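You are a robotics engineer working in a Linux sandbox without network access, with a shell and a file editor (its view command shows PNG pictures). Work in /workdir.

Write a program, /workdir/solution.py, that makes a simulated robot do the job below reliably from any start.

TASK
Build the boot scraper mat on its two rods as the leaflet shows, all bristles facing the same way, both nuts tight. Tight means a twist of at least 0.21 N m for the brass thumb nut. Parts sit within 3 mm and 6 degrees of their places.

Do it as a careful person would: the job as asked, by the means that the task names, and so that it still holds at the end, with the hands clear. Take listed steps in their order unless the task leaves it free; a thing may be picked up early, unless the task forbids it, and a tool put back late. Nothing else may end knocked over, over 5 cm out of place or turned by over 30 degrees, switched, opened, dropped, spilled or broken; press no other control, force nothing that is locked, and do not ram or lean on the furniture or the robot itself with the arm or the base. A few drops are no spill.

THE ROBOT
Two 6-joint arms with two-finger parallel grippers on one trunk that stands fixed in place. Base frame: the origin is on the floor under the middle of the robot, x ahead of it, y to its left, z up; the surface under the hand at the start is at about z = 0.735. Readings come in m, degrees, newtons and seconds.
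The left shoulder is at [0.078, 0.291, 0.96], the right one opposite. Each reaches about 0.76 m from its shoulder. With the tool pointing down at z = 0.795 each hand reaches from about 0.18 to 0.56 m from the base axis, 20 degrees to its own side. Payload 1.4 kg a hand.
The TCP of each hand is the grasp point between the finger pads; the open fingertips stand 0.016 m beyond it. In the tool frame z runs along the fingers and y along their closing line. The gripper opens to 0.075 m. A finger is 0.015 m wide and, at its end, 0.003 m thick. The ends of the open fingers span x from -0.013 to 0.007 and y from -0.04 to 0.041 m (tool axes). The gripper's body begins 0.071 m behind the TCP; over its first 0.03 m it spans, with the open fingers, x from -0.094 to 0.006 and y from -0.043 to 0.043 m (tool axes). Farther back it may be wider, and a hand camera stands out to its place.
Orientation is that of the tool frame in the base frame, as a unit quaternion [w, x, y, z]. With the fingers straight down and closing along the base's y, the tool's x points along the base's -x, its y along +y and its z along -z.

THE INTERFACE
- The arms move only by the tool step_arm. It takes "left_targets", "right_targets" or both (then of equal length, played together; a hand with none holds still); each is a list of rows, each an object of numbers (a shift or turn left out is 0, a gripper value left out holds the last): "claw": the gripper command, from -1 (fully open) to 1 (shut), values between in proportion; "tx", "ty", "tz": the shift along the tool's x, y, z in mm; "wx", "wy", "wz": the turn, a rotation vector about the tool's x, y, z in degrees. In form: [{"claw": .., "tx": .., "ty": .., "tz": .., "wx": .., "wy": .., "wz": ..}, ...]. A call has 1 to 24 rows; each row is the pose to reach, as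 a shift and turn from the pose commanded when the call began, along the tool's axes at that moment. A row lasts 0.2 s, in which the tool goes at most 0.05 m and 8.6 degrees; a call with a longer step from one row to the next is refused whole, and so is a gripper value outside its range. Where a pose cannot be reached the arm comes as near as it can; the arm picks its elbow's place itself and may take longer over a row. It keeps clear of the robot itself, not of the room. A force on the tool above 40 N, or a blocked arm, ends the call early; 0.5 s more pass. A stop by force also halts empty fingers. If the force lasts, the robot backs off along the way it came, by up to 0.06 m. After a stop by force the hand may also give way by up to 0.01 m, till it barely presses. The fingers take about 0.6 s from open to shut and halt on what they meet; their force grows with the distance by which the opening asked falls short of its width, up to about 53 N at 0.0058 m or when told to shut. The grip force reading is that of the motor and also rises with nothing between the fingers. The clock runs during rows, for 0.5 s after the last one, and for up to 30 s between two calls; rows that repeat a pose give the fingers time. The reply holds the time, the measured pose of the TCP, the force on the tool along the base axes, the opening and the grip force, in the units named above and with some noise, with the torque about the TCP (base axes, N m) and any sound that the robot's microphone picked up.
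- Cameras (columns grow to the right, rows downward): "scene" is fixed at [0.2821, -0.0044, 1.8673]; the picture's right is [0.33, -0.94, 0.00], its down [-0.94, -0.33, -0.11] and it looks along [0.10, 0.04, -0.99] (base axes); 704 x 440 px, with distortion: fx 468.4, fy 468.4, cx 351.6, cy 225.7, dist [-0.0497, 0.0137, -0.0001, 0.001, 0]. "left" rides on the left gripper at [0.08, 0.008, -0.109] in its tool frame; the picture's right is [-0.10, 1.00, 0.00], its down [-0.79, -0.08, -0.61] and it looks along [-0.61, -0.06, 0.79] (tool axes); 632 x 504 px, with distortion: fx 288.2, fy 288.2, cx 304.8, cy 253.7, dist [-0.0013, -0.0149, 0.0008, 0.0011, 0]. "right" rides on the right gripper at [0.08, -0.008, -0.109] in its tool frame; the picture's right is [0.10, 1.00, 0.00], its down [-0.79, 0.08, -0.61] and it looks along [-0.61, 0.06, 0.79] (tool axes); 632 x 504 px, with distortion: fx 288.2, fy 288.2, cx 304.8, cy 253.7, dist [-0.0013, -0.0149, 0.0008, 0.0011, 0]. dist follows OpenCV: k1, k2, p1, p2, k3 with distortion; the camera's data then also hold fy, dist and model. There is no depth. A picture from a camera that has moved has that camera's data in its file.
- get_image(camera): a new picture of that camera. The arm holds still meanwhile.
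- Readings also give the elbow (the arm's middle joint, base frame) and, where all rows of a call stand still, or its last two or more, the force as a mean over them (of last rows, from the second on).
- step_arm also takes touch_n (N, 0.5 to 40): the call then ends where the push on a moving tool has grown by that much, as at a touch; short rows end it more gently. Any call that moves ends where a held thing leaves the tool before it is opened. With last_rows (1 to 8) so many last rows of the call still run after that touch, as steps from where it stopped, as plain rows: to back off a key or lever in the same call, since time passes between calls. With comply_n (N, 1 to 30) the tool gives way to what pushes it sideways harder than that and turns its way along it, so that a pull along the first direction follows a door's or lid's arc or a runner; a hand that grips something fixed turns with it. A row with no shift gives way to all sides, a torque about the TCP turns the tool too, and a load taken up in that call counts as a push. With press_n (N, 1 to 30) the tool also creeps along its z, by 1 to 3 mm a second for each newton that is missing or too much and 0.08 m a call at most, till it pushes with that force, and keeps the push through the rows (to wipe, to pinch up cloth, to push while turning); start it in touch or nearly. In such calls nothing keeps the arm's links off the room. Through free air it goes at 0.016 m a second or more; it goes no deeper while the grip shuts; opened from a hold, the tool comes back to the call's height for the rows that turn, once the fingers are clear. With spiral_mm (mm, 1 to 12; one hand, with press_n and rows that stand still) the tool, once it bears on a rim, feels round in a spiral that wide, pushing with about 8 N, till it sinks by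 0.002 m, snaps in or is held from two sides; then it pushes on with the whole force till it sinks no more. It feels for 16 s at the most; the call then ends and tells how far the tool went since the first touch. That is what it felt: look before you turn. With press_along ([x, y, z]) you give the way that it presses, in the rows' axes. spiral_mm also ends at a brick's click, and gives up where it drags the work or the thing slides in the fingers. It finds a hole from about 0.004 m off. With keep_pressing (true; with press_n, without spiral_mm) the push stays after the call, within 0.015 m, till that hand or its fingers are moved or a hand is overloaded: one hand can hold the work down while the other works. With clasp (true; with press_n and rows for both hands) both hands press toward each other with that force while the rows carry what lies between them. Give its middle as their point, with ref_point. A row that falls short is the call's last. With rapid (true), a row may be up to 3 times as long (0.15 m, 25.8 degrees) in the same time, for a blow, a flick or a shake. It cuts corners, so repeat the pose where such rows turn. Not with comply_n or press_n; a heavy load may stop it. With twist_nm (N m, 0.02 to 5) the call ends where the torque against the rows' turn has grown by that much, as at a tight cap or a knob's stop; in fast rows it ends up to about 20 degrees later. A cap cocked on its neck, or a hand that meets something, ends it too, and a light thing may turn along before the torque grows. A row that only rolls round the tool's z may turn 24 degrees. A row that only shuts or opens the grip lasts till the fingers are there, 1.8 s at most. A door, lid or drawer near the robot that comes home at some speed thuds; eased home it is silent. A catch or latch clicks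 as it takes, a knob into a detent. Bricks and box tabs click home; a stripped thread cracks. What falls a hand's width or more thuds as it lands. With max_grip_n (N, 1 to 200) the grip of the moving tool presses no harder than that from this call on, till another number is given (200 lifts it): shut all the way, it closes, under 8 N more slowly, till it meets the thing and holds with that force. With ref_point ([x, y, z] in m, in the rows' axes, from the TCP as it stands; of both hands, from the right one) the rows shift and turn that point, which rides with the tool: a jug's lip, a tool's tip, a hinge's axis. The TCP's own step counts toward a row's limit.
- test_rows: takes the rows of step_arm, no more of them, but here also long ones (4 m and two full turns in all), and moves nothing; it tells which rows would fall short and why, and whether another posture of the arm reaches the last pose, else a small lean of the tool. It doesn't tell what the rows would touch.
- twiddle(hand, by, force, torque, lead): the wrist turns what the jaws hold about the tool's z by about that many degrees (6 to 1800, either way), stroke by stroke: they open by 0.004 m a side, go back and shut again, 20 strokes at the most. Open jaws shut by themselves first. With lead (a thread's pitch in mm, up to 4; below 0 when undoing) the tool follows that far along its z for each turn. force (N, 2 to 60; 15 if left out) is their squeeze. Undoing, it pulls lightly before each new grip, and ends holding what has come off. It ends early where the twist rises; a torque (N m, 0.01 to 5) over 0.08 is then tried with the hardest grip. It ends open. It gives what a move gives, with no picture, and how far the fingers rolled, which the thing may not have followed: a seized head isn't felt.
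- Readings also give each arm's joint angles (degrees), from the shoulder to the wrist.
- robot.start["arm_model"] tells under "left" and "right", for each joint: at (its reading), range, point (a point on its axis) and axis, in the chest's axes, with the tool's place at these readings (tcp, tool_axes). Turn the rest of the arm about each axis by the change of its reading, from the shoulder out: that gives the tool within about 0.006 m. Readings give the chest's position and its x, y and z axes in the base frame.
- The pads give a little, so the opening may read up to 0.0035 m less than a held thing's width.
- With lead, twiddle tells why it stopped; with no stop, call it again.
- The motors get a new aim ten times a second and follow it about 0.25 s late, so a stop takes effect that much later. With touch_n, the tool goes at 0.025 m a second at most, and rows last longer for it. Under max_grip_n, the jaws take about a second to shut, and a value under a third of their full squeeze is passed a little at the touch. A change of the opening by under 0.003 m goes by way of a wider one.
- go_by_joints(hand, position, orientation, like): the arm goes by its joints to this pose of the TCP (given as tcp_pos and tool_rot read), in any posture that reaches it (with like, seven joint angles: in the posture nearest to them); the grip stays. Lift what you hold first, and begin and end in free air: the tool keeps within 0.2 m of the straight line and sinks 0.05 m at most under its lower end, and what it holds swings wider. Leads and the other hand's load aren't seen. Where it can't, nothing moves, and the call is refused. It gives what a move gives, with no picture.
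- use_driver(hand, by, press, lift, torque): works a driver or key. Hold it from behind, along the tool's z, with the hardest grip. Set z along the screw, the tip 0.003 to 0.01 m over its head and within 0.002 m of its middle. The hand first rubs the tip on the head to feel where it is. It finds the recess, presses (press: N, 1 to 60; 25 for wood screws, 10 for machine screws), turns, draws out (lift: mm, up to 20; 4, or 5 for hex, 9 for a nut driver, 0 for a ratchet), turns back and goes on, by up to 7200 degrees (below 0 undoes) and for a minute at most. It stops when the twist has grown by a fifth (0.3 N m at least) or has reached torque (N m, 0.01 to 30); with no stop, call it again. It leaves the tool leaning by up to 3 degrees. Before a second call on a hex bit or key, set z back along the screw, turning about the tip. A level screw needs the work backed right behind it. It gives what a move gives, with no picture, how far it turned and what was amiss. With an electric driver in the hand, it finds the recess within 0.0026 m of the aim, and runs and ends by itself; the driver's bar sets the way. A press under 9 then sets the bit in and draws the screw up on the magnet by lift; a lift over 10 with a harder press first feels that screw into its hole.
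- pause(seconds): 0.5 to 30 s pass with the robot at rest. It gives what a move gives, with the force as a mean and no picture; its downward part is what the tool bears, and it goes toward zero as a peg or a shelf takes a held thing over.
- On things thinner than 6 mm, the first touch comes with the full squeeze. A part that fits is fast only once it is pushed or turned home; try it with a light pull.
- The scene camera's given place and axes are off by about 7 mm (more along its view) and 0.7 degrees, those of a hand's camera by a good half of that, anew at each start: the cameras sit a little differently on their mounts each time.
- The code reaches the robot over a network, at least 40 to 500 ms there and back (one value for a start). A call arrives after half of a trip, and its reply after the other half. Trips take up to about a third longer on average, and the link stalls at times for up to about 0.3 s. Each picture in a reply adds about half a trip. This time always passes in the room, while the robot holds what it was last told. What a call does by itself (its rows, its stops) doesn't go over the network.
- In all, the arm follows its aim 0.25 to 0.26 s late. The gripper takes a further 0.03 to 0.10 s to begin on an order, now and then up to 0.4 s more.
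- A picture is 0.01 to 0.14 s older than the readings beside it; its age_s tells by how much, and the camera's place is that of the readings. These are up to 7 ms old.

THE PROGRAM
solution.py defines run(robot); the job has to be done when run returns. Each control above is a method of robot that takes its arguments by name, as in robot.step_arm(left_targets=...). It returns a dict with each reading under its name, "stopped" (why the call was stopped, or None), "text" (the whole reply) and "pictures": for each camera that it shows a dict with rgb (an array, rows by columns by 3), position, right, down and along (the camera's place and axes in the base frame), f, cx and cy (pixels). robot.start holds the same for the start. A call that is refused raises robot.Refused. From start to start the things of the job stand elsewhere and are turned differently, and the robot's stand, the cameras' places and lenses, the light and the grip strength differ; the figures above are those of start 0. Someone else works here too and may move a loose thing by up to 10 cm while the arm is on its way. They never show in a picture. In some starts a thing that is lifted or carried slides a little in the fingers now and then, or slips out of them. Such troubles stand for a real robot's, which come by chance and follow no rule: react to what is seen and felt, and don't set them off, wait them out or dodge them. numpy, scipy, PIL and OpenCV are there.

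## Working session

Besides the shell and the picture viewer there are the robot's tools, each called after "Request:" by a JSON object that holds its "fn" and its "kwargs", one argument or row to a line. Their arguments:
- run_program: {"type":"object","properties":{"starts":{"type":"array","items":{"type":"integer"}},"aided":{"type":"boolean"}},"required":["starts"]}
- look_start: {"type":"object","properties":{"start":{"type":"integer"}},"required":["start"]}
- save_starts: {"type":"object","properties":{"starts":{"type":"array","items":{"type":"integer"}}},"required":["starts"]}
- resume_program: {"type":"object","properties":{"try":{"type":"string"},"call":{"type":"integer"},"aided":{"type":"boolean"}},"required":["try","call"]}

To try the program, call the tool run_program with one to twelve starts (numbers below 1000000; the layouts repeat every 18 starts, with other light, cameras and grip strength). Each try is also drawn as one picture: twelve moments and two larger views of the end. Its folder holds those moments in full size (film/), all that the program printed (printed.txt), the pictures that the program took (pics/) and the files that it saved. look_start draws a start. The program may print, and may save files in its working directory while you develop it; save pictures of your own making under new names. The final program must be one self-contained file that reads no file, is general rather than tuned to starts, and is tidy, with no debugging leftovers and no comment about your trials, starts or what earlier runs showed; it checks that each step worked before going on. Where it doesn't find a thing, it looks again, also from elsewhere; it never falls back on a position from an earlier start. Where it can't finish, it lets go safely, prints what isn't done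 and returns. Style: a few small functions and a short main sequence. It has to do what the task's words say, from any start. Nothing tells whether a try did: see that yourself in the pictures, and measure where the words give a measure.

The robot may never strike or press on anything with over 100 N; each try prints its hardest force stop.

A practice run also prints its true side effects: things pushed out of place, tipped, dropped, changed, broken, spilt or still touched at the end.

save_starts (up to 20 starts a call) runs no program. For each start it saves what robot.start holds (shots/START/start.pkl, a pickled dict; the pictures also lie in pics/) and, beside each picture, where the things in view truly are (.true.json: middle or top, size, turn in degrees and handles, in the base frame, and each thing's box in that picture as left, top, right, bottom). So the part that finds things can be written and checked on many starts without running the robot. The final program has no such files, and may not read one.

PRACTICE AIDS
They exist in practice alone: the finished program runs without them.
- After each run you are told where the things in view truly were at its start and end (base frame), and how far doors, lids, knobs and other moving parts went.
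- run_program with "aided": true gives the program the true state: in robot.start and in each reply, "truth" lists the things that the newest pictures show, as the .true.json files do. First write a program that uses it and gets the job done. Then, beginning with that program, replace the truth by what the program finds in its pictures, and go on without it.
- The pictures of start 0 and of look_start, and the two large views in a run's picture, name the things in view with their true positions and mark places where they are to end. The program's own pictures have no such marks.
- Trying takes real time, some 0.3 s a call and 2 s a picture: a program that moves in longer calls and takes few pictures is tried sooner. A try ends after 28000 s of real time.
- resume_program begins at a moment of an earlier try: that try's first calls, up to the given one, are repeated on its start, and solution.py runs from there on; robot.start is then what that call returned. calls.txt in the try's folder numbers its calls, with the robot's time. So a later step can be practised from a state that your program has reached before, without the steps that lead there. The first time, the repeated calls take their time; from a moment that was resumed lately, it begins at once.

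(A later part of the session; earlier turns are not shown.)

```bash
cd /workdir && ls -la . src tmp | head -150 && wc -l src/*.py && cat tmp/mk.sh tmp/z1.py
```

```text
.:
total 168
drwxr-xr-x 15 agent agent   4096 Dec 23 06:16 .
drwxr-xr-x 22 root  root    4096 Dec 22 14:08 ..
drwxr-xr-x  2 agent agent   4096 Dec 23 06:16 __pycache__
drwxr-xr-x  2 agent agent   4096 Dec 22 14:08 pics
drwxr-xr-x 69 agent agent   4096 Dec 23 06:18 runs
drwxr-xr-x 40 agent agent   4096 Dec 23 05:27 shots
-rw-r--r--  1 agent agent 108533 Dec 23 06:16 solution.py
drwxr-xr-x  2 agent agent   4096 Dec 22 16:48 src
drwxr-xr-x  2 agent agent   4096 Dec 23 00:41 src_pre
drwxr-xr-x  2 agent agent   4096 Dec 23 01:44 src_pre2
drwxr-xr-x  2 agent agent   4096 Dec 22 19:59 src_run012
drwxr-xr-x  2 agent agent   4096 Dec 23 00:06 src_run014
drwxr-xr-x  2 agent agent   4096 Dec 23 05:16 src_run021
drwxr-xr-x  2 agent agent   4096 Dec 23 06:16 src_run025
drwxr-xr-x  3 agent agent   4096 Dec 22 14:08 start0
drwxr-xr-x  2 agent agent   4096 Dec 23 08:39 tmp

src:
total 144
drwxr-xr-x  2 agent agent  4096 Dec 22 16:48 .
drwxr-xr-x 15 agent agent  4096 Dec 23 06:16 ..
-rw-r--r--  1 agent agent 13203 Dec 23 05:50 a_base.py
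-rw-r--r--  1 agent agent  4503 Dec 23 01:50 a_debug.py
-rw-r--r--  1 agent agent 16876 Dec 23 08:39 b_view.py
-rw-r--r--  1 agent agent  5596 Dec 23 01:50 c_model.py
-rw-r--r--  1 agent agent  7517 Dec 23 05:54 d_parts.py
-rw-r--r--  1 agent agent  6924 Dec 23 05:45 e_arm.py
-rw-r--r--  1 agent agent 11882 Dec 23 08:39 f_cell.py
-rw-r--r--  1 agent agent  3638 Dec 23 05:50 g_survey.py
-rw-r--r--  1 agent agent 12590 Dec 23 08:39 h_pick.py
-rw-r--r--  1 agent agent 12503 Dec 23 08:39 i_thread.py
-rw-r--r--  1 agent agent  4804 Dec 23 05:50 j_long.py
-rw-r--r--  1 agent agent  3244 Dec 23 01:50 k_nut.py
-rw-r--r--  1 agent agent  5415 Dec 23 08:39 m_main.py

tmp:
total 142632
drwxr-xr-x  2 agent agent     4096 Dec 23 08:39 .
drwxr-xr-x 15 agent agent     4096 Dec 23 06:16 ..
-rw-r--r--  1 agent agent  1493248 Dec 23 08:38 a.png
-rw-r--r--  1 agent agent   823661 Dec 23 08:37 b.png
-rw-r--r--  1 agent agent    12099 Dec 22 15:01 ba.pkl
-rw-r--r--  1 agent agent     3453 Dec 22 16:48 ba.py
-rw-r--r--  1 agent agent     1952 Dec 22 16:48 ba2.py
-rw-r--r--  1 agent agent     1054 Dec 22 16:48 col.py
-rw-r--r--  1 agent agent     1281 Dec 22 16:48 dev.py
-rw-r--r--  1 agent agent     1332 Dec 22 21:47 dips.py
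-rw-r--r--  1 agent agent     4879 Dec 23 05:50 e.py
-rw-r--r--  1 agent agent      681 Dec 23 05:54 e1.py
-rw-r--r--  1 agent agent     3229 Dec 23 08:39 e2.py
-rw-r--r--  1 agent agent      570 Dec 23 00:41 e3.py
-rw-r--r--  1 agent agent     5603 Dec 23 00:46 e4.py
-rw-r--r--  1 agent agent    12221 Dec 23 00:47 e5.py
-rw-r--r--  1 agent agent     9213 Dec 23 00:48 e6.py
-rw-r--r--  1 agent agent     1890 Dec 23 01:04 e7.py
-rw-r--r--  1 agent agent     1152 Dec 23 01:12 e8.py
-rw-r--r--  1 agent agent     1492 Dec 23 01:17 e9.py
-rw-r--r--  1 agent agent      387 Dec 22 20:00 ed.py
-rw-r--r--  1 agent agent      659 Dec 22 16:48 f2.py
-rw-r--r--  1 agent agent     1861 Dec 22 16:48 f3.py
-rw-r--r--  1 agent agent      362 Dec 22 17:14 fail.pkl
-rw-r--r--  1 agent agent     1587 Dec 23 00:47 fake.py
-rw-r--r--  1 agent agent     2156 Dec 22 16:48 fitk.py
-rw-r--r--  1 agent agent      724 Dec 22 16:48 fr.py
-rw-r--r--  1 agent agent      573 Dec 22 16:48 g1.py
-rw-r--r--  1 agent agent      963 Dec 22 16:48 g2.py
-rw-r--r--  1 agent agent     1338 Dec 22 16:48 g3.py
-rw-r--r--  1 agent agent     1097 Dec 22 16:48 g4.py
-rw-r--r--  1 agent agent     1954 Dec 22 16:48 g5.py
-rw-r--r--  1 agent agent     1213 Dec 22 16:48 g6.py
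-rw-r--r--  1 agent agent     1595 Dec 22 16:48 g7.py
-rw-r--r--  1 agent agent      662 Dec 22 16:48 g8.py
-rw-r--r--  1 agent agent     2573 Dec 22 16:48 g9.py
-rw-r--r--  1 agent agent     1289 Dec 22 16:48 geo.py
-rw-r--r--  1 agent agent     1236 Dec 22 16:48 kin.py
-rw-r--r--  1 agent agent  1047926 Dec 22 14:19 l011.png
-rw-r--r--  1 agent agent  1141753 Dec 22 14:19 l015.png
-rw-r--r--  1 agent agent  1008139 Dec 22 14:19 l019.png
-rwxr-xr-x  1 agent agent      269 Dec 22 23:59 lg.sh
-rw-r--r--  1 agent agent     2554 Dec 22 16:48 lib0.py
-rw-r--r--  1 agent agent     1658 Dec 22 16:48 lib1.py
-rw-r--r--  1 agent agent  2478243 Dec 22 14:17 m0.png
-rw-r--r--  1 agent agent  2498827 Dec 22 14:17 m1.png
-rw-r--r--  1 agent agent  2414379 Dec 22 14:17 m2.png
-rwxr-xr-x  1 agent agent      120 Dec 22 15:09 mk.sh
-rw-r--r--  1 agent agent      698 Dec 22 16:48 mont.py
-rw-r--r--  1 agent agent 65969395 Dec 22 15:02 mounts.pkl
-rw-r--r--  1 agent agent      410 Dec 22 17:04 n1.py
-rw-r--r--  1 agent agent      816 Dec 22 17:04 n2.py
-rw-r--r--  1 agent agent      844 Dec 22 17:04 nuts.pkl
-rw-r--r--  1 agent agent      576 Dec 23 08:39 o1
-rw-r--r--  1 agent agent     2602 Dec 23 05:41 o1.txt
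-rw-r--r--  1 agent agent      834 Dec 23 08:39 o2
-rw-r--r--  1 agent agent     2876 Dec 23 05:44 o2.txt
-rw-r--r--  1 agent agent     1853 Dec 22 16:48 pnp.py
-rw-r--r--  1 agent agent     3994 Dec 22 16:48 pnp2.py
-rw-r--r--  1 agent agent      932 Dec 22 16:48 reach.py
-rw-r--r--  1 agent agent    27871 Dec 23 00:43 res_src.pkl
-rw-r--r--  1 agent agent    27871 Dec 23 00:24 res_src_run014.pkl
-rw-r--r--  1 agent agent      242 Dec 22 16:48 sh.py
-rw-r--r--  1 agent agent      697 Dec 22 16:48 t1.py
-rw-r--r--  1 agent agent      631 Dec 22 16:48 t10.py
-rw-r--r--  1 agent agent      786 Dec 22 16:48 t11.py
-rw-r--r--  1 agent agent      668 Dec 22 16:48 t12.py
-rw-r--r--  1 agent agent     1275 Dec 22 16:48 t13.py
-rw-r--r--  1 agent agent      523 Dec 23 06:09 t14.out
-rw-r--r--  1 agent agent     2316 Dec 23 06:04 t14.py
-rw-r--r--  1 agent agent      747 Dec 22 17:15 t15.py
-rw-r--r--  1 agent agent     1246 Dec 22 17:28 t16.py
-rw-r--r--  1 agent agent      506 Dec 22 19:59 t17.py
-rw-r--r--  1 agent agent      413 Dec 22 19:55 t18.py
-rw-r--r--  1 agent agent     1096 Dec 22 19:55 t19.py
-rw-r--r--  1 agent agent      735 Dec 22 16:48 t2.py
-rw-r--r--  1 agent agent      841 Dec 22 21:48 t20.py
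-rw-r--r--  1 agent agent      801 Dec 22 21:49 t21.py
-rw-r--r--  1 agent agent      754 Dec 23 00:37 t22.py
-rw-r--r--  1 agent agent      508 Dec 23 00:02 t23.py
-rw-r--r--  1 agent agent     1076 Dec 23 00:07 t24.py
-rw-r--r--  1 agent agent      833 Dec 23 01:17 t25.py
-rw-r--r--  1 agent agent      934 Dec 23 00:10 t26.py
-rw-r--r--  1 agent agent      414 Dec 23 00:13 t27.py
-rw-r--r--  1 agent agent     1031 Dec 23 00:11 t28.py
-rw-r--r--  1 agent agent      839 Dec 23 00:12 t29.py
-rw-r--r--  1 agent agent     1545 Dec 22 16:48 t3.py
-rw-r--r--  1 agent agent     1029 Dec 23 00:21 t30.py
-rw-r--r--  1 agent agent      723 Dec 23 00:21 t31.py
-rw-r--r--  1 agent agent     1102 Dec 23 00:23 t32.py
-rw-r--r--  1 agent agent      267 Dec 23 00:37 t33.py
-rw-r--r--  1 agent agent      683 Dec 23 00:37 t34.py
-rw-r--r--  1 agent agent      420 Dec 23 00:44 t35.py
-rw-r--r--  1 agent agent      558 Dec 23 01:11 t36.py
-rw-r--r--  1 agent agent      644 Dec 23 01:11 t37.py
-rw-r--r--  1 agent agent      638 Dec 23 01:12 t38.py
-rw-r--r--  1 agent agent      924 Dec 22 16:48 t4.py
-rw-r--r--  1 agent agent      983 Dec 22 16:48 t5.py
-rw-r--r--  1 agent agent     1273 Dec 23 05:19 t50.py
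-rw-r--r--  1 agent agent      539 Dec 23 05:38 t51.py
-rw-r--r--  1 agent agent      880 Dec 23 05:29 t52.py
-rw-r--r--  1 agent agent      392 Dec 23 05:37 t53.py
-rw-r--r--  1 agent agent      373 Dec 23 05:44 t54.py
-rw-r--r--  1 agent agent      352 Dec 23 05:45 t55.py
-rw-r--r--  1 agent agent      616 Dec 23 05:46 t56.py
-rw-r--r--  1 agent agent      439 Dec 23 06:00 t57.py
-rw-r--r--  1 agent agent     1067 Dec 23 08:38 t58.py
-rw-r--r--  1 agent agent     1079 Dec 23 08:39 t59.py
-rw-r--r--  1 agent agent     2161 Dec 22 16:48 t6.py
-rw-r--r--  1 agent agent      990 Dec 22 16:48 t7.py
-rw-r--r--  1 agent agent      395 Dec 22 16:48 t8.py
   273 src/a_base.py
    65 src/a_debug.py
   318 src/b_view.py
   107 src/c_model.py
   141 src/d_parts.py
   135 src/e_arm.py
   223 src/f_cell.py
    74 src/g_survey.py
   253 src/h_pick.py
   232 src/i_thread.py
    84 src/j_long.py
    72 src/k_nut.py
   137 src/m_main.py
  2114 total
#!/bin/bash
cd /workdir; cat src/[a-y]*.py "$@" > solution.py && python3 -m py_compile solution.py && wc -l solution.py


def run(robot):
    cell, todo = Cell(COUNTED(robot)), list(seats())
    try:
        take_stock(cell, calibrate(cell))
        persist(cell, rescue_small_parts)
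        while todo:
            CHECKPOINT(cell, f'before {todo[0][0].name} {todo[0][1][1:3, 3]}')
            persist(cell, mount, *todo[0])
            todo.pop(0)
    except Failed as failure:
        print(f'Not done: {failure}. Still to be mounted:', ', '.join(kind.name for kind, _ in todo))
    leave(cell)
    DEBUG('end'); print('end', STATE['calls'], round(STATE['t']), round(time.time() - STATE['t0']))
```

```bash
cd /workdir && cat src/a_base.py src/a_debug.py src/b_view.py src/c_model.py
```

```text
"""Builds the boot scraper mat on its two rods.

Places are 4x4 poses in the fixture's frame: the origin lies on the board under the middle of the
base slat, x points away from the robot, y to its left, z up. Lengths are metres, angles degrees.
"""
from collections import namedtuple
from contextlib import contextmanager, suppress
from copy import copy
from itertools import product

import cv2
import numpy as np
from numpy.linalg import inv, norm
from scipy.linalg import block_diag
from scipy.optimize import linprog
from scipy.spatial.transform import Rotation

RNG = np.random.default_rng(0)


class Failed(Exception):
    """A step did not work."""


class Lost(Failed):
    """A part is not where it was thought to be."""


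# ---------------------------------------------------------------- poses

def shift(x=0.0, y=0.0, z=0.0):
    pose = np.eye(4)
    pose[:3, 3] = x, y, z
    return pose


def turn(axis, degrees):
    """Turns about axis 0, 1 or 2: one pose for each angle given."""
    angle = np.radians(degrees)
    pose = np.tile(np.eye(4), np.shape(angle) + (1, 1))
    i, j = (axis + 1) % 3, (axis + 2) % 3
    pose[..., i, i] = pose[..., j, j] = np.cos(angle)
    pose[..., j, i], pose[..., i, j] = np.sin(angle), -np.sin(angle)
    return pose


def to_pose(step):
    """Poses from steps: a shift, then a rotation vector."""
    steps = np.array(step, float).reshape(-1, 6)
    poses = np.tile(np.eye(4), (len(steps), 1, 1))
    poses[:, :3, :3], poses[:, :3, 3] = Rotation.from_rotvec(steps[:, 3:], degrees=True).as_matrix(), steps[:, :3]
    return poses.reshape(np.shape(step)[:-1] + (4, 4))


def to_step(pose):
    turns = Rotation.from_matrix(pose[..., :3, :3].reshape(-1, 3, 3)).as_rotvec(degrees=True)
    return np.concatenate([pose[..., :3, 3], turns.reshape(pose.shape[:-2] + (3,))], -1)


def place(pose, points):
    return points @ np.swapaxes(pose[..., :3, :3], -1, -2) + pose[..., None, :3, 3]


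def unit(vectors):
    return vectors / (norm(vectors, axis=-1, keepdims=True) + 1e-12)


def heading(pose):
    return np.degrees(np.arctan2(pose[1, 0], pose[0, 0]))


def pointing(yaw, lean):
    """The tool pointing down, leant forward by lean and turned by yaw; its fingers close level."""
    return turn(2, yaw) @ turn(1, 180.0 - np.asarray(lean))


# ---------------------------------------------------------------- shapes

Box = namedtuple('Box', 'middle half colour')
Round = namedtuple('Round', 'middle radius half colour')
Ridge = namedtuple('Ridge', 'corners outward colour')

TABLE_Z, BOARD_LEVEL = -0.012, 0.747
ROD_Y, ROD_RADIUS, ROD_TOP = 0.095, 0.0039, 0.216
BASE_TOP, PEG_TOP, PIN_TOP = 0.018, 0.012, 0.0185
BOARD = Box((-0.038, 0.0005, TABLE_Z / 2), (0.1665, 0.3985, -TABLE_Z / 2), 'board')
BASE = Box((0, 0, 0.0086), (0.0179, 0.1347, 0.0086), 'dark')
RAILS = [Box((side * 0.0255, 0, 0.007), (0.0069, 0.0945, 0.007), 'light') for side in (1, -1)]
STOPS = [Box((0, side * 0.1424, 0.007), (0.0128, 0.0064, 0.007), 'light') for side in (1, -1)]
RODS = [Round((0, side * ROD_Y, 0.117), ROD_RADIUS, 0.0985, 'any') for side in (1, -1)]
PEGS = [Round((x, 0.142, PEG_TOP / 2), 0.0068, PEG_TOP / 2, 'light') for x in (-0.155, -0.09)]

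Outline = namedtuple('Outline', 'points outward weight colour')


def box_outline(box, eye):
    """The edges of a box that show from eye; its rims weigh more than its creases."""
    half, eye = np.array(box.half), eye - box.middle
    for axis, *signs in product(range(3), (1, -1), (1, -1)):
        across = [(axis + 1) % 3, (axis + 2) % 3]
        facing = signs * eye[across] > half[across]
        if facing.any():
            count = int(np.clip(half[axis] / 0.005, 2, 30))
            points = np.zeros((count, 3))
            points[:, across] = signs * half[across]
            points[:, axis] = np.linspace(-1, 1, count) * (half[axis] - 0.003)
            outward = unit(np.cross(np.eye(3)[axis], points - eye))
            outward *= np.sign((outward * (points - points * np.eye(3)[axis])).sum(1))[:, None]
            foot = axis != 2 and points[0, 2] < 0
            faint = foot or facing.all() or box.colour == 'coir'
            yield points + box.middle, outward, 0.4 if faint else 1.0, '' if facing.all() else box.colour


def round_outline(body, eye):
    """The rims and flanks of an upright cylinder that show from eye; with no height it is a hole's mouth."""
    eye = eye - body.middle
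    angles = np.linspace(0, 2 * np.pi, 32 if body.radius > 0.008 else 16, endpoint=False)
    radial = np.c_[np.cos(angles), np.sin(angles), 0 * angles]
    near = radial @ eye > body.radius
    for end in (1, -1) if body.half else (1,):
        points = radial * body.radius + [0, 0, end * body.half]
        outward = unit(np.cross(np.cross([0, 0, 1], radial), points - eye))
        open_end = end * eye[2] > body.half
        outward *= np.sign(outward @ [0, 0, end] * ~np.bool_(open_end) + (outward * radial).sum(1) * open_end)[:, None]
        rim = (near != open_end) if body.half else np.full(len(near), open_end)
        yield points[rim] + body.middle, outward[rim], 1.0, body.colour
        if open_end and body.half > 0.004 and body.radius > 0.008:
            yield points[near] + body.middle, outward[near], 0.4, ''
    if body.half > 0.002 and norm(eye[:2]) > body.radius:
        heights = np.linspace(-1, 1, int(np.clip(body.half / 0.0012, 3, 50))) * (body.half - 0.0015)
        for side in (1, -1):
            angle = np.arctan2(eye[1], eye[0]) + side * np.arccos(body.radius / norm(eye[:2]))
            outward = np.tile([np.cos(angle), np.sin(angle), 0], (len(heights), 1))
            yield outward * body.radius + np.outer(heights, [0, 0, 1]) + body.middle, outward, 1.0, body.colour


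def ridge_outline(ridge, eye):
    """A chain of straight edges that always shows."""
    for start, end in zip(ridge.corners, ridge.corners[1:]):
        points = np.linspace(start, end, int(norm(np.subtract(end, start)) / 0.002) + 2)
        outward = unit(np.cross(np.subtract(end, start), points - eye))
        yield points, outward * np.sign(outward @ ridge.outward)[:, None], 1.0, ridge.colour


def outline(shape, eye):
    """Points along the edges of a shape (a list of boxes, rounds and ridges), seen from eye in its own frame."""
    tracers = {Box: box_outline, Round: round_outline, Ridge: ridge_outline}
    edges = [edge for body in shape for edge in tracers[type(body)](body, eye)]
    counts = [len(edge[0]) for edge in edges]
    points, outward, weight, colour = zip(*edges)
    return Outline(np.vstack(points), np.vstack(outward), np.repeat(weight, counts), np.repeat(colour, counts))


def blocks_of(shape, pose=np.eye(4)):
    """A shape's solid bodies, each as a pose, half sizes and a radius by which it is wider all round."""
    return [(pose @ shift(*body.middle), np.array(body.half), 0.0) if isinstance(body, Box) else
            (pose @ shift(*body.middle), np.array([0, 0, body.half]), body.radius)
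            for body in shape if not isinstance(body, Ridge) and body.half]


def gap_to_blocks(balls, blocks):
    """For each set of balls, the least distance to the blocks, up to 0.06 m."""
    flat = balls.reshape(-1, 4)
    gaps = np.full(len(flat), 0.06)
    low, high = flat[:, :3].T - flat[:, 3] - 0.06, flat[:, :3].T + flat[:, 3] + 0.06
    for pose, half, radius in blocks:
        reach = abs(pose[:3, :3]) @ half + radius
        near = np.flatnonzero(low[2] < pose[2, 3] + reach[2])
        for axis in (0, 1):
            near = near[(low[axis, near] < pose[axis, 3] + reach[axis]) & (high[axis, near] > pose[axis, 3] - reach[axis])]
        x, y, z = np.maximum(abs((flat[near, :3] - pose[:3, 3]) @ pose[:3, :3]) - half, 0).T
        gaps[near] = np.minimum(gaps[near], np.hypot(np.maximum(np.hypot(x, y) - radius, 0), z) - flat[near, 3])
    return gaps.reshape(balls.shape[:-1]).min(-1)


def gap_to_balls(balls, others):
    """For each set of balls, the least distance to the other balls."""
    balls, others = balls.astype(np.float32), others.astype(np.float32)
    squares = (balls[..., :3] ** 2).sum(-1)[..., None] + (others[..., :3] ** 2).sum(-1)[..., None, :]
    apart = np.sqrt(abs(squares - 2 * balls[..., :3] @ np.swapaxes(others[..., :3], -1, -2)))
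    return ((apart - others[..., None, :, 3]).min(-1) - balls[..., 3]).min(-1)


def place_balls(pose, balls):
    centres = place(pose, balls[:, :3])
    return np.concatenate([centres, np.broadcast_to(balls[:, 3:], centres.shape[:-1] + (1,))], -1)


# ---------------------------------------------------------------- the arm's build

READ_ZERO = np.array([0, 0, 90, 0, 90, 0])
READ_RANGE = np.array([[-148, -70, 27, -88, 2, -118], [173, 118, 175, 88, 178, 118]])
UPPER_ARM, FOREARM, WRIST = 0.264, (0.245, 0.06), 0.074
FLANGE = turn(1, 90) @ shift(0.044, 0, 0.1664)
FINGERTIP, FULL_OPENING = 0.016, 0.075
LINKS = ((2, shift()), (1, shift(0.02)), (1, shift(z=UPPER_ARM)), (1, shift(FOREARM[0], 0, FOREARM[1])),
         (2, shift(WRIST)), (0, shift()))


def link_frames(joints):
    """The frames of the six links and of the tool, from the foot of the arm."""
    frames, pose = [], np.eye(4)
    for k, (axis, offset) in enumerate(LINKS):
        pose = pose @ offset @ turn(axis, joints[..., k])
        frames.append(pose)
    return frames + [pose @ FLANGE]


def solve_joints(tool, reached=False):
    """The joint angles, elbow up, for tool poses from the foot of the arm; NaN where out of reach, unless known to be reached."""
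    hand = tool @ inv(FLANGE)
    swing = np.degrees(np.arctan2(hand[..., 1, 3], hand[..., 0, 3]))
    hand = turn(2, -swing) @ hand
    pitch = np.arctan2(-hand[..., 2, 0], hand[..., 0, 0])
    out, up = hand[..., 0, 3] - 0.02 - WRIST * np.cos(pitch), hand[..., 2, 3] + WRIST * np.sin(pitch)
    forearm = np.hypot(*FOREARM)
    bend = (out ** 2 + up ** 2 - UPPER_ARM ** 2 - forearm ** 2) / (2 * UPPER_ARM * forearm)
    bend = np.arccos(np.where((abs(bend) < 1) | reached, np.clip(bend, -1, 1), np.nan))
    shoulder = np.degrees(np.arctan2(out, up) - np.arctan2(forearm * np.sin(bend), UPPER_ARM + forearm * np.cos(bend)))
    elbow = np.degrees(bend + np.arctan2(FOREARM[1], FOREARM[0])) - 90
    wrist = (np.degrees(pitch) - shoulder - elbow + 180) % 360 - 180
    yaw = np.degrees(np.arcsin(np.clip(hand[..., 1, 0], -1, 1)))
    rolled = turn(2, -yaw) @ turn(1, -np.degrees(pitch)) @ hand
    roll = np.degrees(np.arctan2(rolled[..., 2, 1], rolled[..., 1, 1]))
    return np.stack([swing, shoulder, elbow, wrist, yaw, roll], -1)


def gravity_torques(joints):
    """Roughly what the arm's own weight puts on each joint, in N m."""
    frames = link_frames(joints)
    masses = ((1, (0, 0, 0.13), 1.5), (2, (0.12, 0, 0.05), 1.0), (3, (0.05, 0, 0.02), 0.5), (5, (0.05, 0, 0), 1.0))
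    torques = np.zeros(np.shape(joints))
    for (k, (axis, _)), (link, centre, mass) in product(enumerate(LINKS), masses):
        if link >= k:
            lever = (frames[link] @ np.r_[centre, 1])[..., :3] - frames[k][..., :3, 3]
            torques[..., k] += (np.cross(lever, [0, 0, -9.8 * mass]) * frames[k][..., :3, axis]).sum(-1)
    return torques


def beads(start, end, radius, count=None):
    """Balls (x, y, z, radius) in a row."""
    count = count or int(norm(np.subtract(end, start)) / (1.2 * radius)) + 2
    return np.c_[np.linspace(start, end, count), np.full(count, radius)]


HAND_BODY = np.vstack([beads((-0.044, 0, -0.105), (-0.044, 0, -0.19), 0.031), beads((-0.01, 0, -0.118), (0.07, 0, -0.118), 0.007),
                       [0.087, 0, -0.118, 0.018], beads((-0.082, -0.01, -0.095), (-0.082, 0.01, -0.095), 0.016)]
                      + [beads((-0.084, y, -0.073), (-0.005, y, -0.073), 0.014) for y in (-0.031, -0.01, 0.01, 0.031)])


def hand_balls(opening):
    """Balls that fill the gripper, with its camera and its fingers, in the tool's frame."""
    balls = [HAND_BODY]
    rows = ((0.0145, -0.005, 0.0015), (0.011, -0.009, 0.002), (0.006, -0.014, 0.0025), (0, -0.02, 0.003),
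            (-0.008, -0.028, 0.0038), (-0.018, -0.038, 0.005), (-0.031, -0.053, 0.008), (-0.048, -0.096, 0.0125))
    for side, (z, back, radius) in product((1, -1), rows):
        y = side * (opening / 2 + radius)
        balls.append(beads((back + radius, y, z), (0.007 - radius, y, z), radius, 5 if z > -0.005 else 6))
    return np.vstack(balls)


LINK_BALLS = {1: beads((0, 0, 0.035), (0, 0, UPPER_ARM), 0.042, 7),
              2: np.vstack([beads((0, 0, 0), (0.04, 0, 0.05), 0.048), beads((0.08, 0, 0.06), (0.245, 0, 0.06), 0.038)]),
              3: np.vstack([beads((0, 0, 0), (0.03, 0, 0.02), 0.04), beads((WRIST, 0, 0.05), (WRIST, 0, 0.07), 0.034)])}


def finger_edges(opening):
    """The rims of the two fingers as the hand's own camera sees them, in the tool's frame."""
    outer = np.array([(7, 2.3, 12), (7, 5.9, -8), (7, 10.1, -20), (7, 19.7, -45)]) / 1000
    inner = np.array([(-6.3, 0, 14.2), (-16, 0, 4), (-23, 0, -6), (-34.5, 0, -25)]) / 1000
    tip = np.array([(7, 1.6, 13.6), (7, 0.2, 13.6)]) / 1000
    return [Ridge((corners + [0, opening / 2, 0]) * [1, side, 1], np.multiply(outward, [1, side, 1]), 'black')
            for side in (1, -1) for corners, outward in ((outer, (0, 1, 0)), (inner, (0, -1, 0)), (tip, (0, 0, 1)))]


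import pickle, time, os
np.set_printoptions(suppress=True, linewidth=220, precision=4, legacy='1.25')
LOGF = open('debug.txt', 'w') if __name__ != 'dev' else None
SENDS = open('sends.pkl', 'wb') if __name__ != 'dev' else None
STATE = dict(t=0, n=0, calls=0, t0=time.time())
MM = np.array([1e3, 1e3, 1e3, 1, 1, 1])
def STEP(pose): return (to_step(pose) * MM).round(1)
def DEBUG(*a):
    if LOGF is not None or STATE.get('loud'): print('[%d %.0fs c%.0f]' % (STATE['calls'], STATE['t'], time.process_time()), *a, file=LOGF, flush=True)
def TRACE(arm, batch, options, reply):
    if LOGF is None: return
    STATE['t'] = reply['t']
    extra = [l for l in reply['text'].split('\n') if not l.startswith(('t:', 'left_', 'right_', 'chest', 'left joints allow', 'right joints allow'))]
    DEBUG('   send', arm.name[0], len(batch), options or '', 'err', ((link_frames(arm.read)[-1] - link_frames(batch[-1])[-1])[:3, 3] * 1e3).round(1),
          'F', reply[arm.name + '_contact_force'], 'M', reply[arm.name + '_moment'], 'w', arm.opening, reply['stopped'] or '', *extra)
    pickle.dump((STATE['calls'], arm.name, np.array(batch), arm.read, arm.joints, options, {k: v for k, v in reply.items() if k not in ('pictures', 'truth')}, arm.load and arm.load.kind.name), SENDS); SENDS.flush()
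def SHOW(tag, views, shape, pose, zoom=None):
    if LOGF is None: return
    STATE['n'] += 1; ims = []
    for view in views:
        k = 1.5 if zoom is None else 4
        im = cv2.resize(view.picture['rgb'], None, fx=k, fy=k, interpolation=cv2.INTER_CUBIC)
        for u, v in (view.project(place(pose, view.edges(shape, pose)[0].points)) + .5) * k - .5:
            cv2.circle(im, (int(round(u * 16)), int(round(v * 16))), 14 if zoom is None or zoom < .1 else 30, (0, 255, 0), -1, cv2.LINE_AA, 4)
        if zoom is not None:
< truncated lines 301-480 >
...es.T
    depth = (balls[:, 3] * 1.1 + 0.001) ** 2 - (centres ** 2).sum(1) + ahead ** 2
    ball = (depth > 0) & (ahead > 0) & (ahead - np.sqrt(abs(depth)) < lengths[:, None])
    covered = (ball & (norm(centres, axis=1) > balls[:, 3] + 0.02)).any(1)
    for pose, half, radius in blocks:
        start, local = (eye - pose[:3, 3]) @ pose[:3, :3], rays @ pose[:3, :3] + 1e-9
        near, far = np.sort([(side * (half + [radius, radius, 0] - 0.0004) - start) / local for side in (1, -1)], 0)
        near, far = near.max(1), far.min(1)
        if radius:
            level = (local[:, :2] ** 2).sum(1)
            nearest = -local[:, :2] @ start[:2] / level
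            chord = np.sqrt(np.maximum(nearest ** 2 - (start[:2] @ start[:2] - (radius - 0.0004) ** 2) / level, 0))
            near, far = np.maximum(near, nearest - chord), np.minimum(far, nearest + chord)
        covered |= (near < np.minimum(far, lengths - 0.001)) & (far > 0)
    return covered


def doubt(across, up, tilt, yaw):
    """How far a pose may be off: a matrix that turns unit noise into steps."""
    return np.diag([across, across, up, tilt, tilt, yaw]) + 1e-6 * np.eye(6)


def widened(*spreads):
    """The sum of several doubts about the same pose."""
    return np.linalg.cholesky(sum(spread @ spread.T for spread in spreads))


def narrowed(spread, other):
    """What is left of two doubts about the same pose."""
    return inv(np.linalg.cholesky(inv(spread @ spread.T) + inv(other @ other.T))).T


def carried(pose, spread):
    """A doubt about the fixture's frame, as it tells on a pose in that frame."""
    return to_step(inv(pose) @ to_pose(1e-3 * spread.T) @ pose).T / 1e-3


def search(views, shape, pose, spread, widths, lead=0.0, tries=200):
    """Finds a shape's pose within about spread by trying ever nearer ones; lead scatters where it begins."""
    best, scatter = lead * RNG.normal(size=spread.shape[1]), np.eye(spread.shape[1])
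    for width in widths:
        seen = [(view, *view.edges(shape, pose @ to_pose(spread @ best))) for view in views]
        for _ in range(3):
            steps = np.vstack([best, RNG.multivariate_normal(best, scatter, tries)])
            poses = pose @ to_pose(steps @ spread.T)
            scores = sum(view.contrast(edge, pixel, poses, width).sum(1) for view, edge, pixel in seen) - 0.5 * (steps ** 2).sum(1)
            good = steps[np.argsort(-scores)[:tries // 12]]
            best, scatter = good[0], (good - good[0]).T @ (good - good[0]) / len(good) + 0.15 * scatter
    return pose @ to_pose(spread @ best)


class Fit(namedtuple('Fit', 'pose spread shown met weakest contrast slopes misses')):
    """A shape laid on pictures: for each one, how much outline shows, and how much of it met an edge; the share that
    met one among the edges that fix it along its least sure axis; and the step in colour across the outline.
    The misses that are left, with their slopes, hold for a fit to a single picture."""

    @property
    def support(self):
        return self.met.sum() / (self.shown.sum() + 1)

    @property
    def shares(self):
        return self.met / (self.shown + 1)

    @property
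    def merit(self):
        return self.support * np.sqrt(self.weakest * max(self.contrast, 0))


def best_fit(fits):
    return max(fits, key=lambda fit: fit.merit)


NUDGE = np.array([1e-5] * 3 + [1e-3] * 3)
NUDGES = to_pose(np.vstack([np.zeros(6), np.diag(NUDGE)]))


def misses_of(view, pose, edge, pixels, normal, clear, span):
    """By how many pixels an outline misses the traced edges, and those misses and their slopes, weighted."""
    miss = ((view.project(place(pose @ NUDGES, edge.points)) - pixels) * normal).sum(-1)
    trust = edge.weight * clear / np.sqrt(1 + (miss[0] / (0.25 * span)) ** 2) / EDGE_NOISE
    return np.where(clear, miss[0], np.inf), miss[0] * trust, ((miss[1:] - miss[0]) * trust).T / NUDGE


def refine(views, shape, prior, spread, pose=None, spans=(2.5, 2, 1.5)):
    """Lays a shape's outline on the edges in the pictures, keeping it within about spread of the prior pose."""
    pose = prior if pose is None else pose
    stiffness = inv(np.linalg.cholesky(spread @ spread.T))
    drifts, count = np.zeros((len(views), 6)), len(views)
    levers = [carried(pose, view.spread) for view in views]

    def seeming():
        return [pose @ to_pose(lever @ drift) for lever, drift in zip(levers, drifts)]

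    for span in spans:
        edges = [view.edges(shape, seen) for view, seen in zip(views, seeming())]
        traces = [view.trace(place(seen, edge.points), edge.outward @ seen[:3, :3].T, span)
                  for view, seen, (edge, _) in zip(views, seeming(), edges)]
        for _ in range(4):
            plain, misses, slopes = zip(*(misses_of(view, seen, edge, *trace, span)
                                          for view, seen, (edge, _), trace in zip(views, seeming(), edges, traces)))
            system = np.block([[np.vstack(slopes), block_diag(*map(np.dot, slopes, levers))],
                               [block_diag(stiffness, np.eye(6 * count))]])
            step = np.linalg.lstsq(system, -np.hstack([*misses, stiffness @ to_step(inv(prior) @ pose), *drifts]), rcond=None)[0]
            pose, drifts = pose @ to_pose(step[:6]), drifts + step[6:].reshape(-1, 6)
    shown = np.array([edge.weight @ edge.outward ** 2 for edge, _ in edges])
    met = np.array([edge.weight * (abs(miss) < 0.8) @ edge.outward ** 2 for (edge, _), miss in zip(edges, plain)])
    weakest = ((met.sum(0) + 1) / (shown.sum(0) + 2)).min()
    contrast = sum(view.contrast(edge, pixel, seen[None], 2)[0] @ (edge.colour != '')
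                   for view, (edge, pixel), seen in zip(views, edges, seeming()))
    contrast /= sum(edge.weight[edge.colour != ''].sum() for edge, _ in edges) + 1
    basis, brief = np.linalg.qr(np.vstack([slopes[0], np.zeros((6, 6))]))
    return Fit(pose, np.linalg.cholesky(inv(system.T @ system)[:6, :6]), shown.sum(1), met.sum(1), weakest, contrast,
               brief, basis[:-6].T @ (misses[0] + slopes[0] @ step[:6]))


def blind(views, to_colours):
    return [view.but(maps={}) for view in views] if to_colours else views


def locate(views, shape, prior, spread, widths, attempts, near=None):
    """The best fit of several searches, every other one blind to colours; it ends early once two agree on a good one."""
    fits = [refine(views, shape, prior, spread, spans=(4, 3, 2, 1.5))]
    for attempt in range(attempts):
        found = search(blind(views, attempt % 2), shape, prior, spread if near is None else near, widths, lead=0.8 * (attempt > 1))
        fits = sorted(fits + [refine(views, shape, prior, spread, found)], key=lambda fit: -fit.merit)
        if fits[1].support > 0.72 and fits[1].merit > 0.94 * fits[0].merit:
            break
    return fits[0]


def hop_on(views, shape, prior, spread, fit, hops):
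    """Betters a poor fit by hops in the directions in which it is least sure."""
    for _ in range(hops):
        if fit.support < 0.75:
            landing = fit.pose @ to_pose(fit.spread @ RNG.normal(0, RNG.uniform(2, 12), 6))
            fit = best_fit([fit, refine(views, shape, prior, spread, landing, (6, 4, 3, 2, 1.5))])
    return fit


CELL = 0.0025
GROUND = np.stack(np.meshgrid(np.arange(-0.22, 0.24, CELL), np.arange(-0.7, 0.7, CELL), 0.01, indexing='ij'), -1)[:, :, 0]


def top_view(views):
    """The views' colour maps laid on the board's plane and blended, the nearer and steeper ones counting more."""
    plan, total = {}, 1e-3
    for view in views:
        coarse = GROUND[2::4, 2::4]
        rays = view.eye - coarse
        worth = view.sees(coarse.reshape(-1, 3)).reshape(coarse.shape[:2]) * rays[..., 2] ** 2 / norm(rays, axis=2) ** 4
        worth = cv2.resize(cv2.erode(worth, np.ones((2, 2))), GROUND.shape[1::-1]).astype(np.float32)
        pixels, total = view.project(GROUND), total + worth
        plan = {colour: plan.get(colour, 0) + worth * view.sample(np.float32(image), pixels)
                for colour, image in view.maps.items()}
    return {colour: image / total for colour, image in plan.items()}


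def likely_places(plan, shape, yaws, count):
    """The poses at which the top view looks most like the shape."""
    size = int(max(norm(pose[:2, 3]) + norm(half[:2]) + radius for pose, half, radius in blocks_of(shape)) / CELL) + 9
    window = np.stack(np.meshgrid(*[np.arange(-size, size + 1) * CELL] * 2, 0, indexing='ij'), -1)[:, :, 0]
    scores = []
    for yaw in yaws:
        gaps = {}
        for body in (body for body in shape if body.half):
            (pose, half, radius), = blocks_of([body], turn(2, yaw))
            gap = norm(np.maximum(abs(place(inv(pose), window)) - half, 0)[..., :2], axis=2) - radius
            gaps[body.colour] = np.minimum(gaps.get(body.colour, 1), gap)
        nearest = np.min(list(gaps.values()), axis=0)
        rim = (nearest > 0.006) & (nearest < 0.018)
        scores.append(sum(cv2.filter2D(plan[colour], -1, (gap <= 0) / (gap <= 0).sum() - rim / rim.sum())
                          for colour, gap in gaps.items()) / len(gaps))
    best, which = np.max(scores, axis=0), np.argmax(scores, axis=0)
    peaks = np.argwhere((best == cv2.dilate(best, np.ones((9, 9)))) & (best > 0.1))
    peaks = sorted(map(tuple, peaks), key=lambda peak: -best[peak])[:count]
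    return [shift(*GROUND[peak][:2]) @ turn(2, yaws[which[peak]]) for peak in peaks]


# ---------------------------------------------------------------- where an arm truly is

Sighting = namedtuple('Sighting', 'read camera slopes misses')

OFFSETS, FLEX, MOUNT, STAND = (slice(k, k + 6) for k in range(0, 24, 6))
USUAL_FLEX = np.array([0, 0.08, -0.05, 0.33, 0.5, 0])
JOINT_PLAY = np.array([0.08, 0.1, 0.1, 0.12, 0.12, 0.15])


def read_pose(reply, name):
    pose = shift(*reply[name + '_tcp_pos'])
    pose[:3, :3] = Rotation.from_quat(np.roll(reply[name + '_tool_rot'], -1)).as_matrix()
    return pose


class Model:
    """Tells an arm's true poses from its readings, and learns that from sightings of the fixture.

    Its terms are the joints' offsets, their flex under gravity, the camera's mount and the fixture's stand."""

    def __init__(self, name, start):
        self.side = 1 if name == 'left' else -1
        self.foot = shift(0.06, 0.3 * self.side, 0.96)
        self.lens = self.given_lens = inv(read_pose(start, name)) @ given_pose(start['pictures'][name])
        self.home = solve_joints(inv(self.foot) @ read_pose(start, name))
        self.fixture = shift(0.45, 0, BOARD_LEVEL)
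        self.terms, self.sightings = np.zeros(24), []
        self.prior = np.diag([1, 1, 1, 2, 2.5, 3.5] + [0.01, 0.06, 0.12, 0.25, 0.5, 0.5] + [0.0] * 12)
        self.prior[MOUNT, MOUNT], self.prior[STAND, STAND] = doubt(0.003, 0.006, 0.35, 0.35), doubt(0.03, 0.002, 0.05, 1)
        self.spread = self.prior
        self.place_robot()

    def place_robot(self):
        """Works out the arm's foot and the robot's base in the fixture's frame; at home, the tool is where it is read."""
        self.stand = inv(self.fixture @ to_pose(self.terms[STAND])) @ self.foot
        slip = self.tool(self.home + self.error(self.home)) - self.tool(self.home)
        self.base = shift(*slip[:3, 3]) @ self.stand @ inv(self.foot)

    @property
    def mount(self):
        """The camera in the tool's frame."""
        return self.lens @ to_pose(self.terms[MOUNT])

    def error(self, joints, terms=None):
        """How far the true joint angles lie from the read ones."""
        terms = self.terms if terms is None else terms
        return terms[..., OFFSETS] + (terms[..., FLEX] + USUAL_FLEX) * gravity_torques(joints)

    def reading(self, joints):
        return joints - self.error(joints - self.error(joints))

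    def tool(self, joints):
        return self.stand @ link_frames(joints)[-1]

    def solve(self, tool):
        return solve_joints(inv(self.stand) @ tool)

    def room(self, joints):
        """How many degrees the joints are from the nearest end of their range."""
        read = (joints - self.terms[OFFSETS]) * [-self.side, 1, 1, 1, self.side, -self.side] + READ_ZERO
        return np.nan_to_num(np.minimum(read - READ_RANGE[0], READ_RANGE[1] - read).min(-1), nan=-99)

    def camera(self, read, terms):
        stand = inv(self.fixture @ to_pose(terms[..., STAND])) @ self.foot
        return stand @ link_frames(read + self.error(read, terms))[-1] @ self.lens @ to_pose(terms[..., MOUNT])

    def expect(self, read):
        """The camera's pose, and how far the fixture may seem off from there: in all, and by the joints' play."""
        poses = self.camera(read, self.terms + np.vstack([np.zeros(24), 1e-3 * np.eye(24)]))
        slopes = to_step(poses[0] @ inv(poses[1:])).T / 1e-3
        play = np.hstack([slopes[:, OFFSETS] * JOINT_PLAY, slopes[:, MOUNT] @ doubt(2e-4, 2e-4, 0.03, 0.03)])
        return poses[0], widened(slopes @ self.spread, play), play

    def learn(self, read, camera, fit):
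        """Adds a sighting, given the fit of the fixture as seen from camera."""
        blur = fit.slopes @ self.expect(read)[2]
        weight = inv(np.linalg.cholesky(np.eye(6) + blur @ blur.T))
        self.sightings.append(Sighting(read, inv(fit.pose) @ camera, weight @ fit.slopes, weight @ fit.misses))
        del self.sightings[7:-24]
        self.adjust()

    def learn_mount(self, pictures):
        """Finds how the camera sits from where the open fingers show in its pictures."""
        views = [View(picture, self.lens, np.full(3, 140.0)) for picture in pictures]
        spread = to_step(self.lens @ to_pose(1e-3 * self.prior[MOUNT, MOUNT].T) @ inv(self.lens)).T / 1e-3
        fit = locate(views, finger_edges(FULL_OPENING), np.eye(4), spread, (8, 5, 3, 2), 4)
        DEBUG('mount', round(fit.support, 2), (to_step(inv(self.lens) @ inv(fit.pose) @ self.lens) * 1e3)[:3].round(1), (self.terms[MOUNT] * 1e3)[:3].round(1))
        if fit.support > 0.65:
            self.lens, self.terms[MOUNT] = inv(fit.pose) @ self.lens, 0
            about_tips = inv(self.lens) @ to_pose(1e-3 * doubt(0.0006, 0.0006, 0.35, 0.35)) @ self.lens
            self.prior[MOUNT, MOUNT] = to_step(about_tips).T / 1e-3
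            self.adjust()

    def adjust(self):
        """Solves the terms anew from all sightings."""
        seen = Sighting(*map(np.array, zip(*self.sightings)))
        for _ in range(4):
            terms = self.terms + np.vstack([np.zeros(24), 1e-4 * np.eye(24)])
            drift = seen.camera @ inv(self.camera(seen.read, terms[:, None]))
            misses = seen.misses + (seen.slopes @ to_step(drift)[..., None])[..., 0]
            misses = (misses / np.sqrt(1 + (misses[0] ** 2).sum(1, keepdims=True) / 25)).reshape(25, -1)
            system = np.vstack([(misses[1:] - misses[0]).T / 1e-4, inv(self.prior)])
            self.terms = self.terms - np.linalg.lstsq(system, np.r_[misses[0], inv(self.prior) @ self.terms], rcond=None)[0]
        self.spread = inv(np.linalg.qr(system, 'r'))
        self.place_robot()
```

```bash
cd /workdir && grep -n -E "DEBUG|TRACE|SHOW|DUMP|VIEWS|STEP\(|MM|CHECKPOINT|COUNTED|STATE|print\(|RESTORE" src/a_base.py src/[b-m]_*.py
```

```text
src/c_model.py:89:        DEBUG('mount', round(fit.support, 2), (to_step(inv(self.lens) @ inv(fit.pose) @ self.lens) * 1e3)[:3].round(1), (self.terms[MOUNT] * 1e3)[:3].round(1))
src/d_parts.py:131:        DEBUG(kind.name, round(fit.merit, 2), round(fit.contrast, 2), round(fit.support, 2), round(fit.weakest, 2), fit.shown.round(), STEP(fit.pose))
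src/e_arm.py:81:            TRACE(self, batch, options, reply)
src/e_arm.py:97:                DEBUG('anchor', self.name, (self.read - self.aim).round(2), reply['stopped'])
src/e_arm.py:123:            DEBUG('   settle', (abs(miss).max(0) * [1e3, 1e3, 2e3]).round(1), (self.joints - goal).round(2))
src/f_cell.py:181:        DEBUG('fix', arm.name, round(fit.support, 2), round(fit.contrast, 2), fit.shown.round(), STEP(fit.pose), 'sd', (norm(fit.spread, axis=1) * MM).round(1))
src/f_cell.py:182:        SHOW('fix', [screened], self.landmarks(), fit.pose) if fit.support < 0.6 else None
src/g_survey.py:27:            DEBUG('fixture', arm.name, round(fit.support, 2), round(fit.contrast, 2), fit.shown.round(), STEP(fit.pose))
src/g_survey.py:36:    SHOW('first', [view], FIXTURE, fit.pose)
src/g_survey.py:74:    DEBUG('stock', [(kind.name, len(cell.loose(kind))) for kind in KINDS]); VIEWS('stock', views)
src/h_pick.py:88:    VIEWS('lying', [view], part.kind.name, part.pose)
src/h_pick.py:95:    DEBUG('lying', part.kind.name, round(fit.contrast, 2), round(fit.support, 2), round(fit.weakest, 2), fit.shown, STEP(inv(part.pose) @ fit.pose))
src/h_pick.py:96:    SHOW('lying', [view], shape, fit.pose, 0.15 if part.kind.long else 0.04)
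src/h_pick.py:108:        DEBUG('closed', part.kind.name, arm.opening, arm.reply[arm.name + '_grasp_force'])
src/h_pick.py:129:    DEBUG('pick', arm.name, part.kind.name, round(grasp.merit * 1e3, 1), STEP(part.pose), 'tool z', (part.pose @ grip)[:3, 2].round(2), opening)
src/h_pick.py:141:    DEBUG('at grasp', STEP(inv(part.pose @ grip) @ arm.tool), 'dz', ((arm.tool - part.pose @ grip)[2, 3] * 1e3).round(1))
src/h_pick.py:195:    DEBUG('put down', STEP(pose), STEP(inv(pose) @ part.pose))
src/i_thread.py:60:            DEBUG('watch', arm.name, len(free), k, round(costs[list(free).index(k)] * 1e3, 2), (cameras[k, :3, 3] - pose[:3, 3]).round(2), joints[k].round())
src/i_thread.py:70:    DEBUG('rods', round(fit.support, 2), fit.shown, STEP(fit.pose))
src/i_thread.py:81:    VIEWS('held', views, part.kind.name, part.pose)
src/i_thread.py:86:        DEBUG('held', part.kind.name, round(fit.contrast, 2), (fit.met / (fit.shown + 1)).round(2), round(fit.weakest, 2), fit.shown.round(), STEP(inv(part.pose) @ fit.pose),
src/i_thread.py:87:              'sd', (norm(fit.spread, axis=1) * MM).round(1), 'tilt', np.degrees(fit.pose[:2, 2]).round(1))
src/i_thread.py:88:        SHOW('held', views, part.kind.shape, fit.pose, 0.16 if part.kind.long else 0.04)
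src/i_thread.py:113:        DEBUG('offset', round(offset_from(part, goal) * 1e3, 1), STEP(inv(goal) @ part.pose))
src/i_thread.py:130:    DEBUG('entered', STEP(inv(goal) @ arm.load.pose))
src/i_thread.py:146:    DEBUG('dipped', STEP(inv(upright(part, over_rod(seat, 0))) @ part.pose))
src/i_thread.py:187:    DEBUG('lowered', round(height, 3), STEP(inv(seat) @ part.pose))
src/i_thread.py:201:        VIEWS('seated', views, kind.name, seat)
src/i_thread.py:204:        DEBUG('seated', kind.name, round(fit.contrast, 2), round(fit.support, 2), round(fit.weakest, 2), fit.shown.round(), STEP(inv(seat) @ fit.pose))
src/i_thread.py:205:        SHOW('seated', views, kind.shape, fit.pose, 0.16 if kind.long else 0.04)
src/j_long.py:72:    DEBUG('meeting', giver.name, STEP(inv(giver.hold)), flip, STEP(side), len(poses), STEP(poses[0]))
src/j_long.py:80:    DEBUG('at side', STEP(inv(part.pose @ side) @ taker.tool))
src/k_nut.py:37:        DEBUG('tighten', round(heading(arm.load.pose), 1), round(twists[-1], 2))
src/k_nut.py:47:    DEBUG('strokes', arm.name, len(tools), STEP(tools[0]) if len(tools) else None)
src/k_nut.py:62:        DEBUG('stroke', round(torque, 2), STEP(inv(tools[-1]) @ arm.tool))
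src/m_main.py:75:        CHECKPOINT(cell, 'nut')
src/m_main.py:123:            DEBUG('FAILED', failure); print(STATE['calls'], round(STATE['t']), failure)
```

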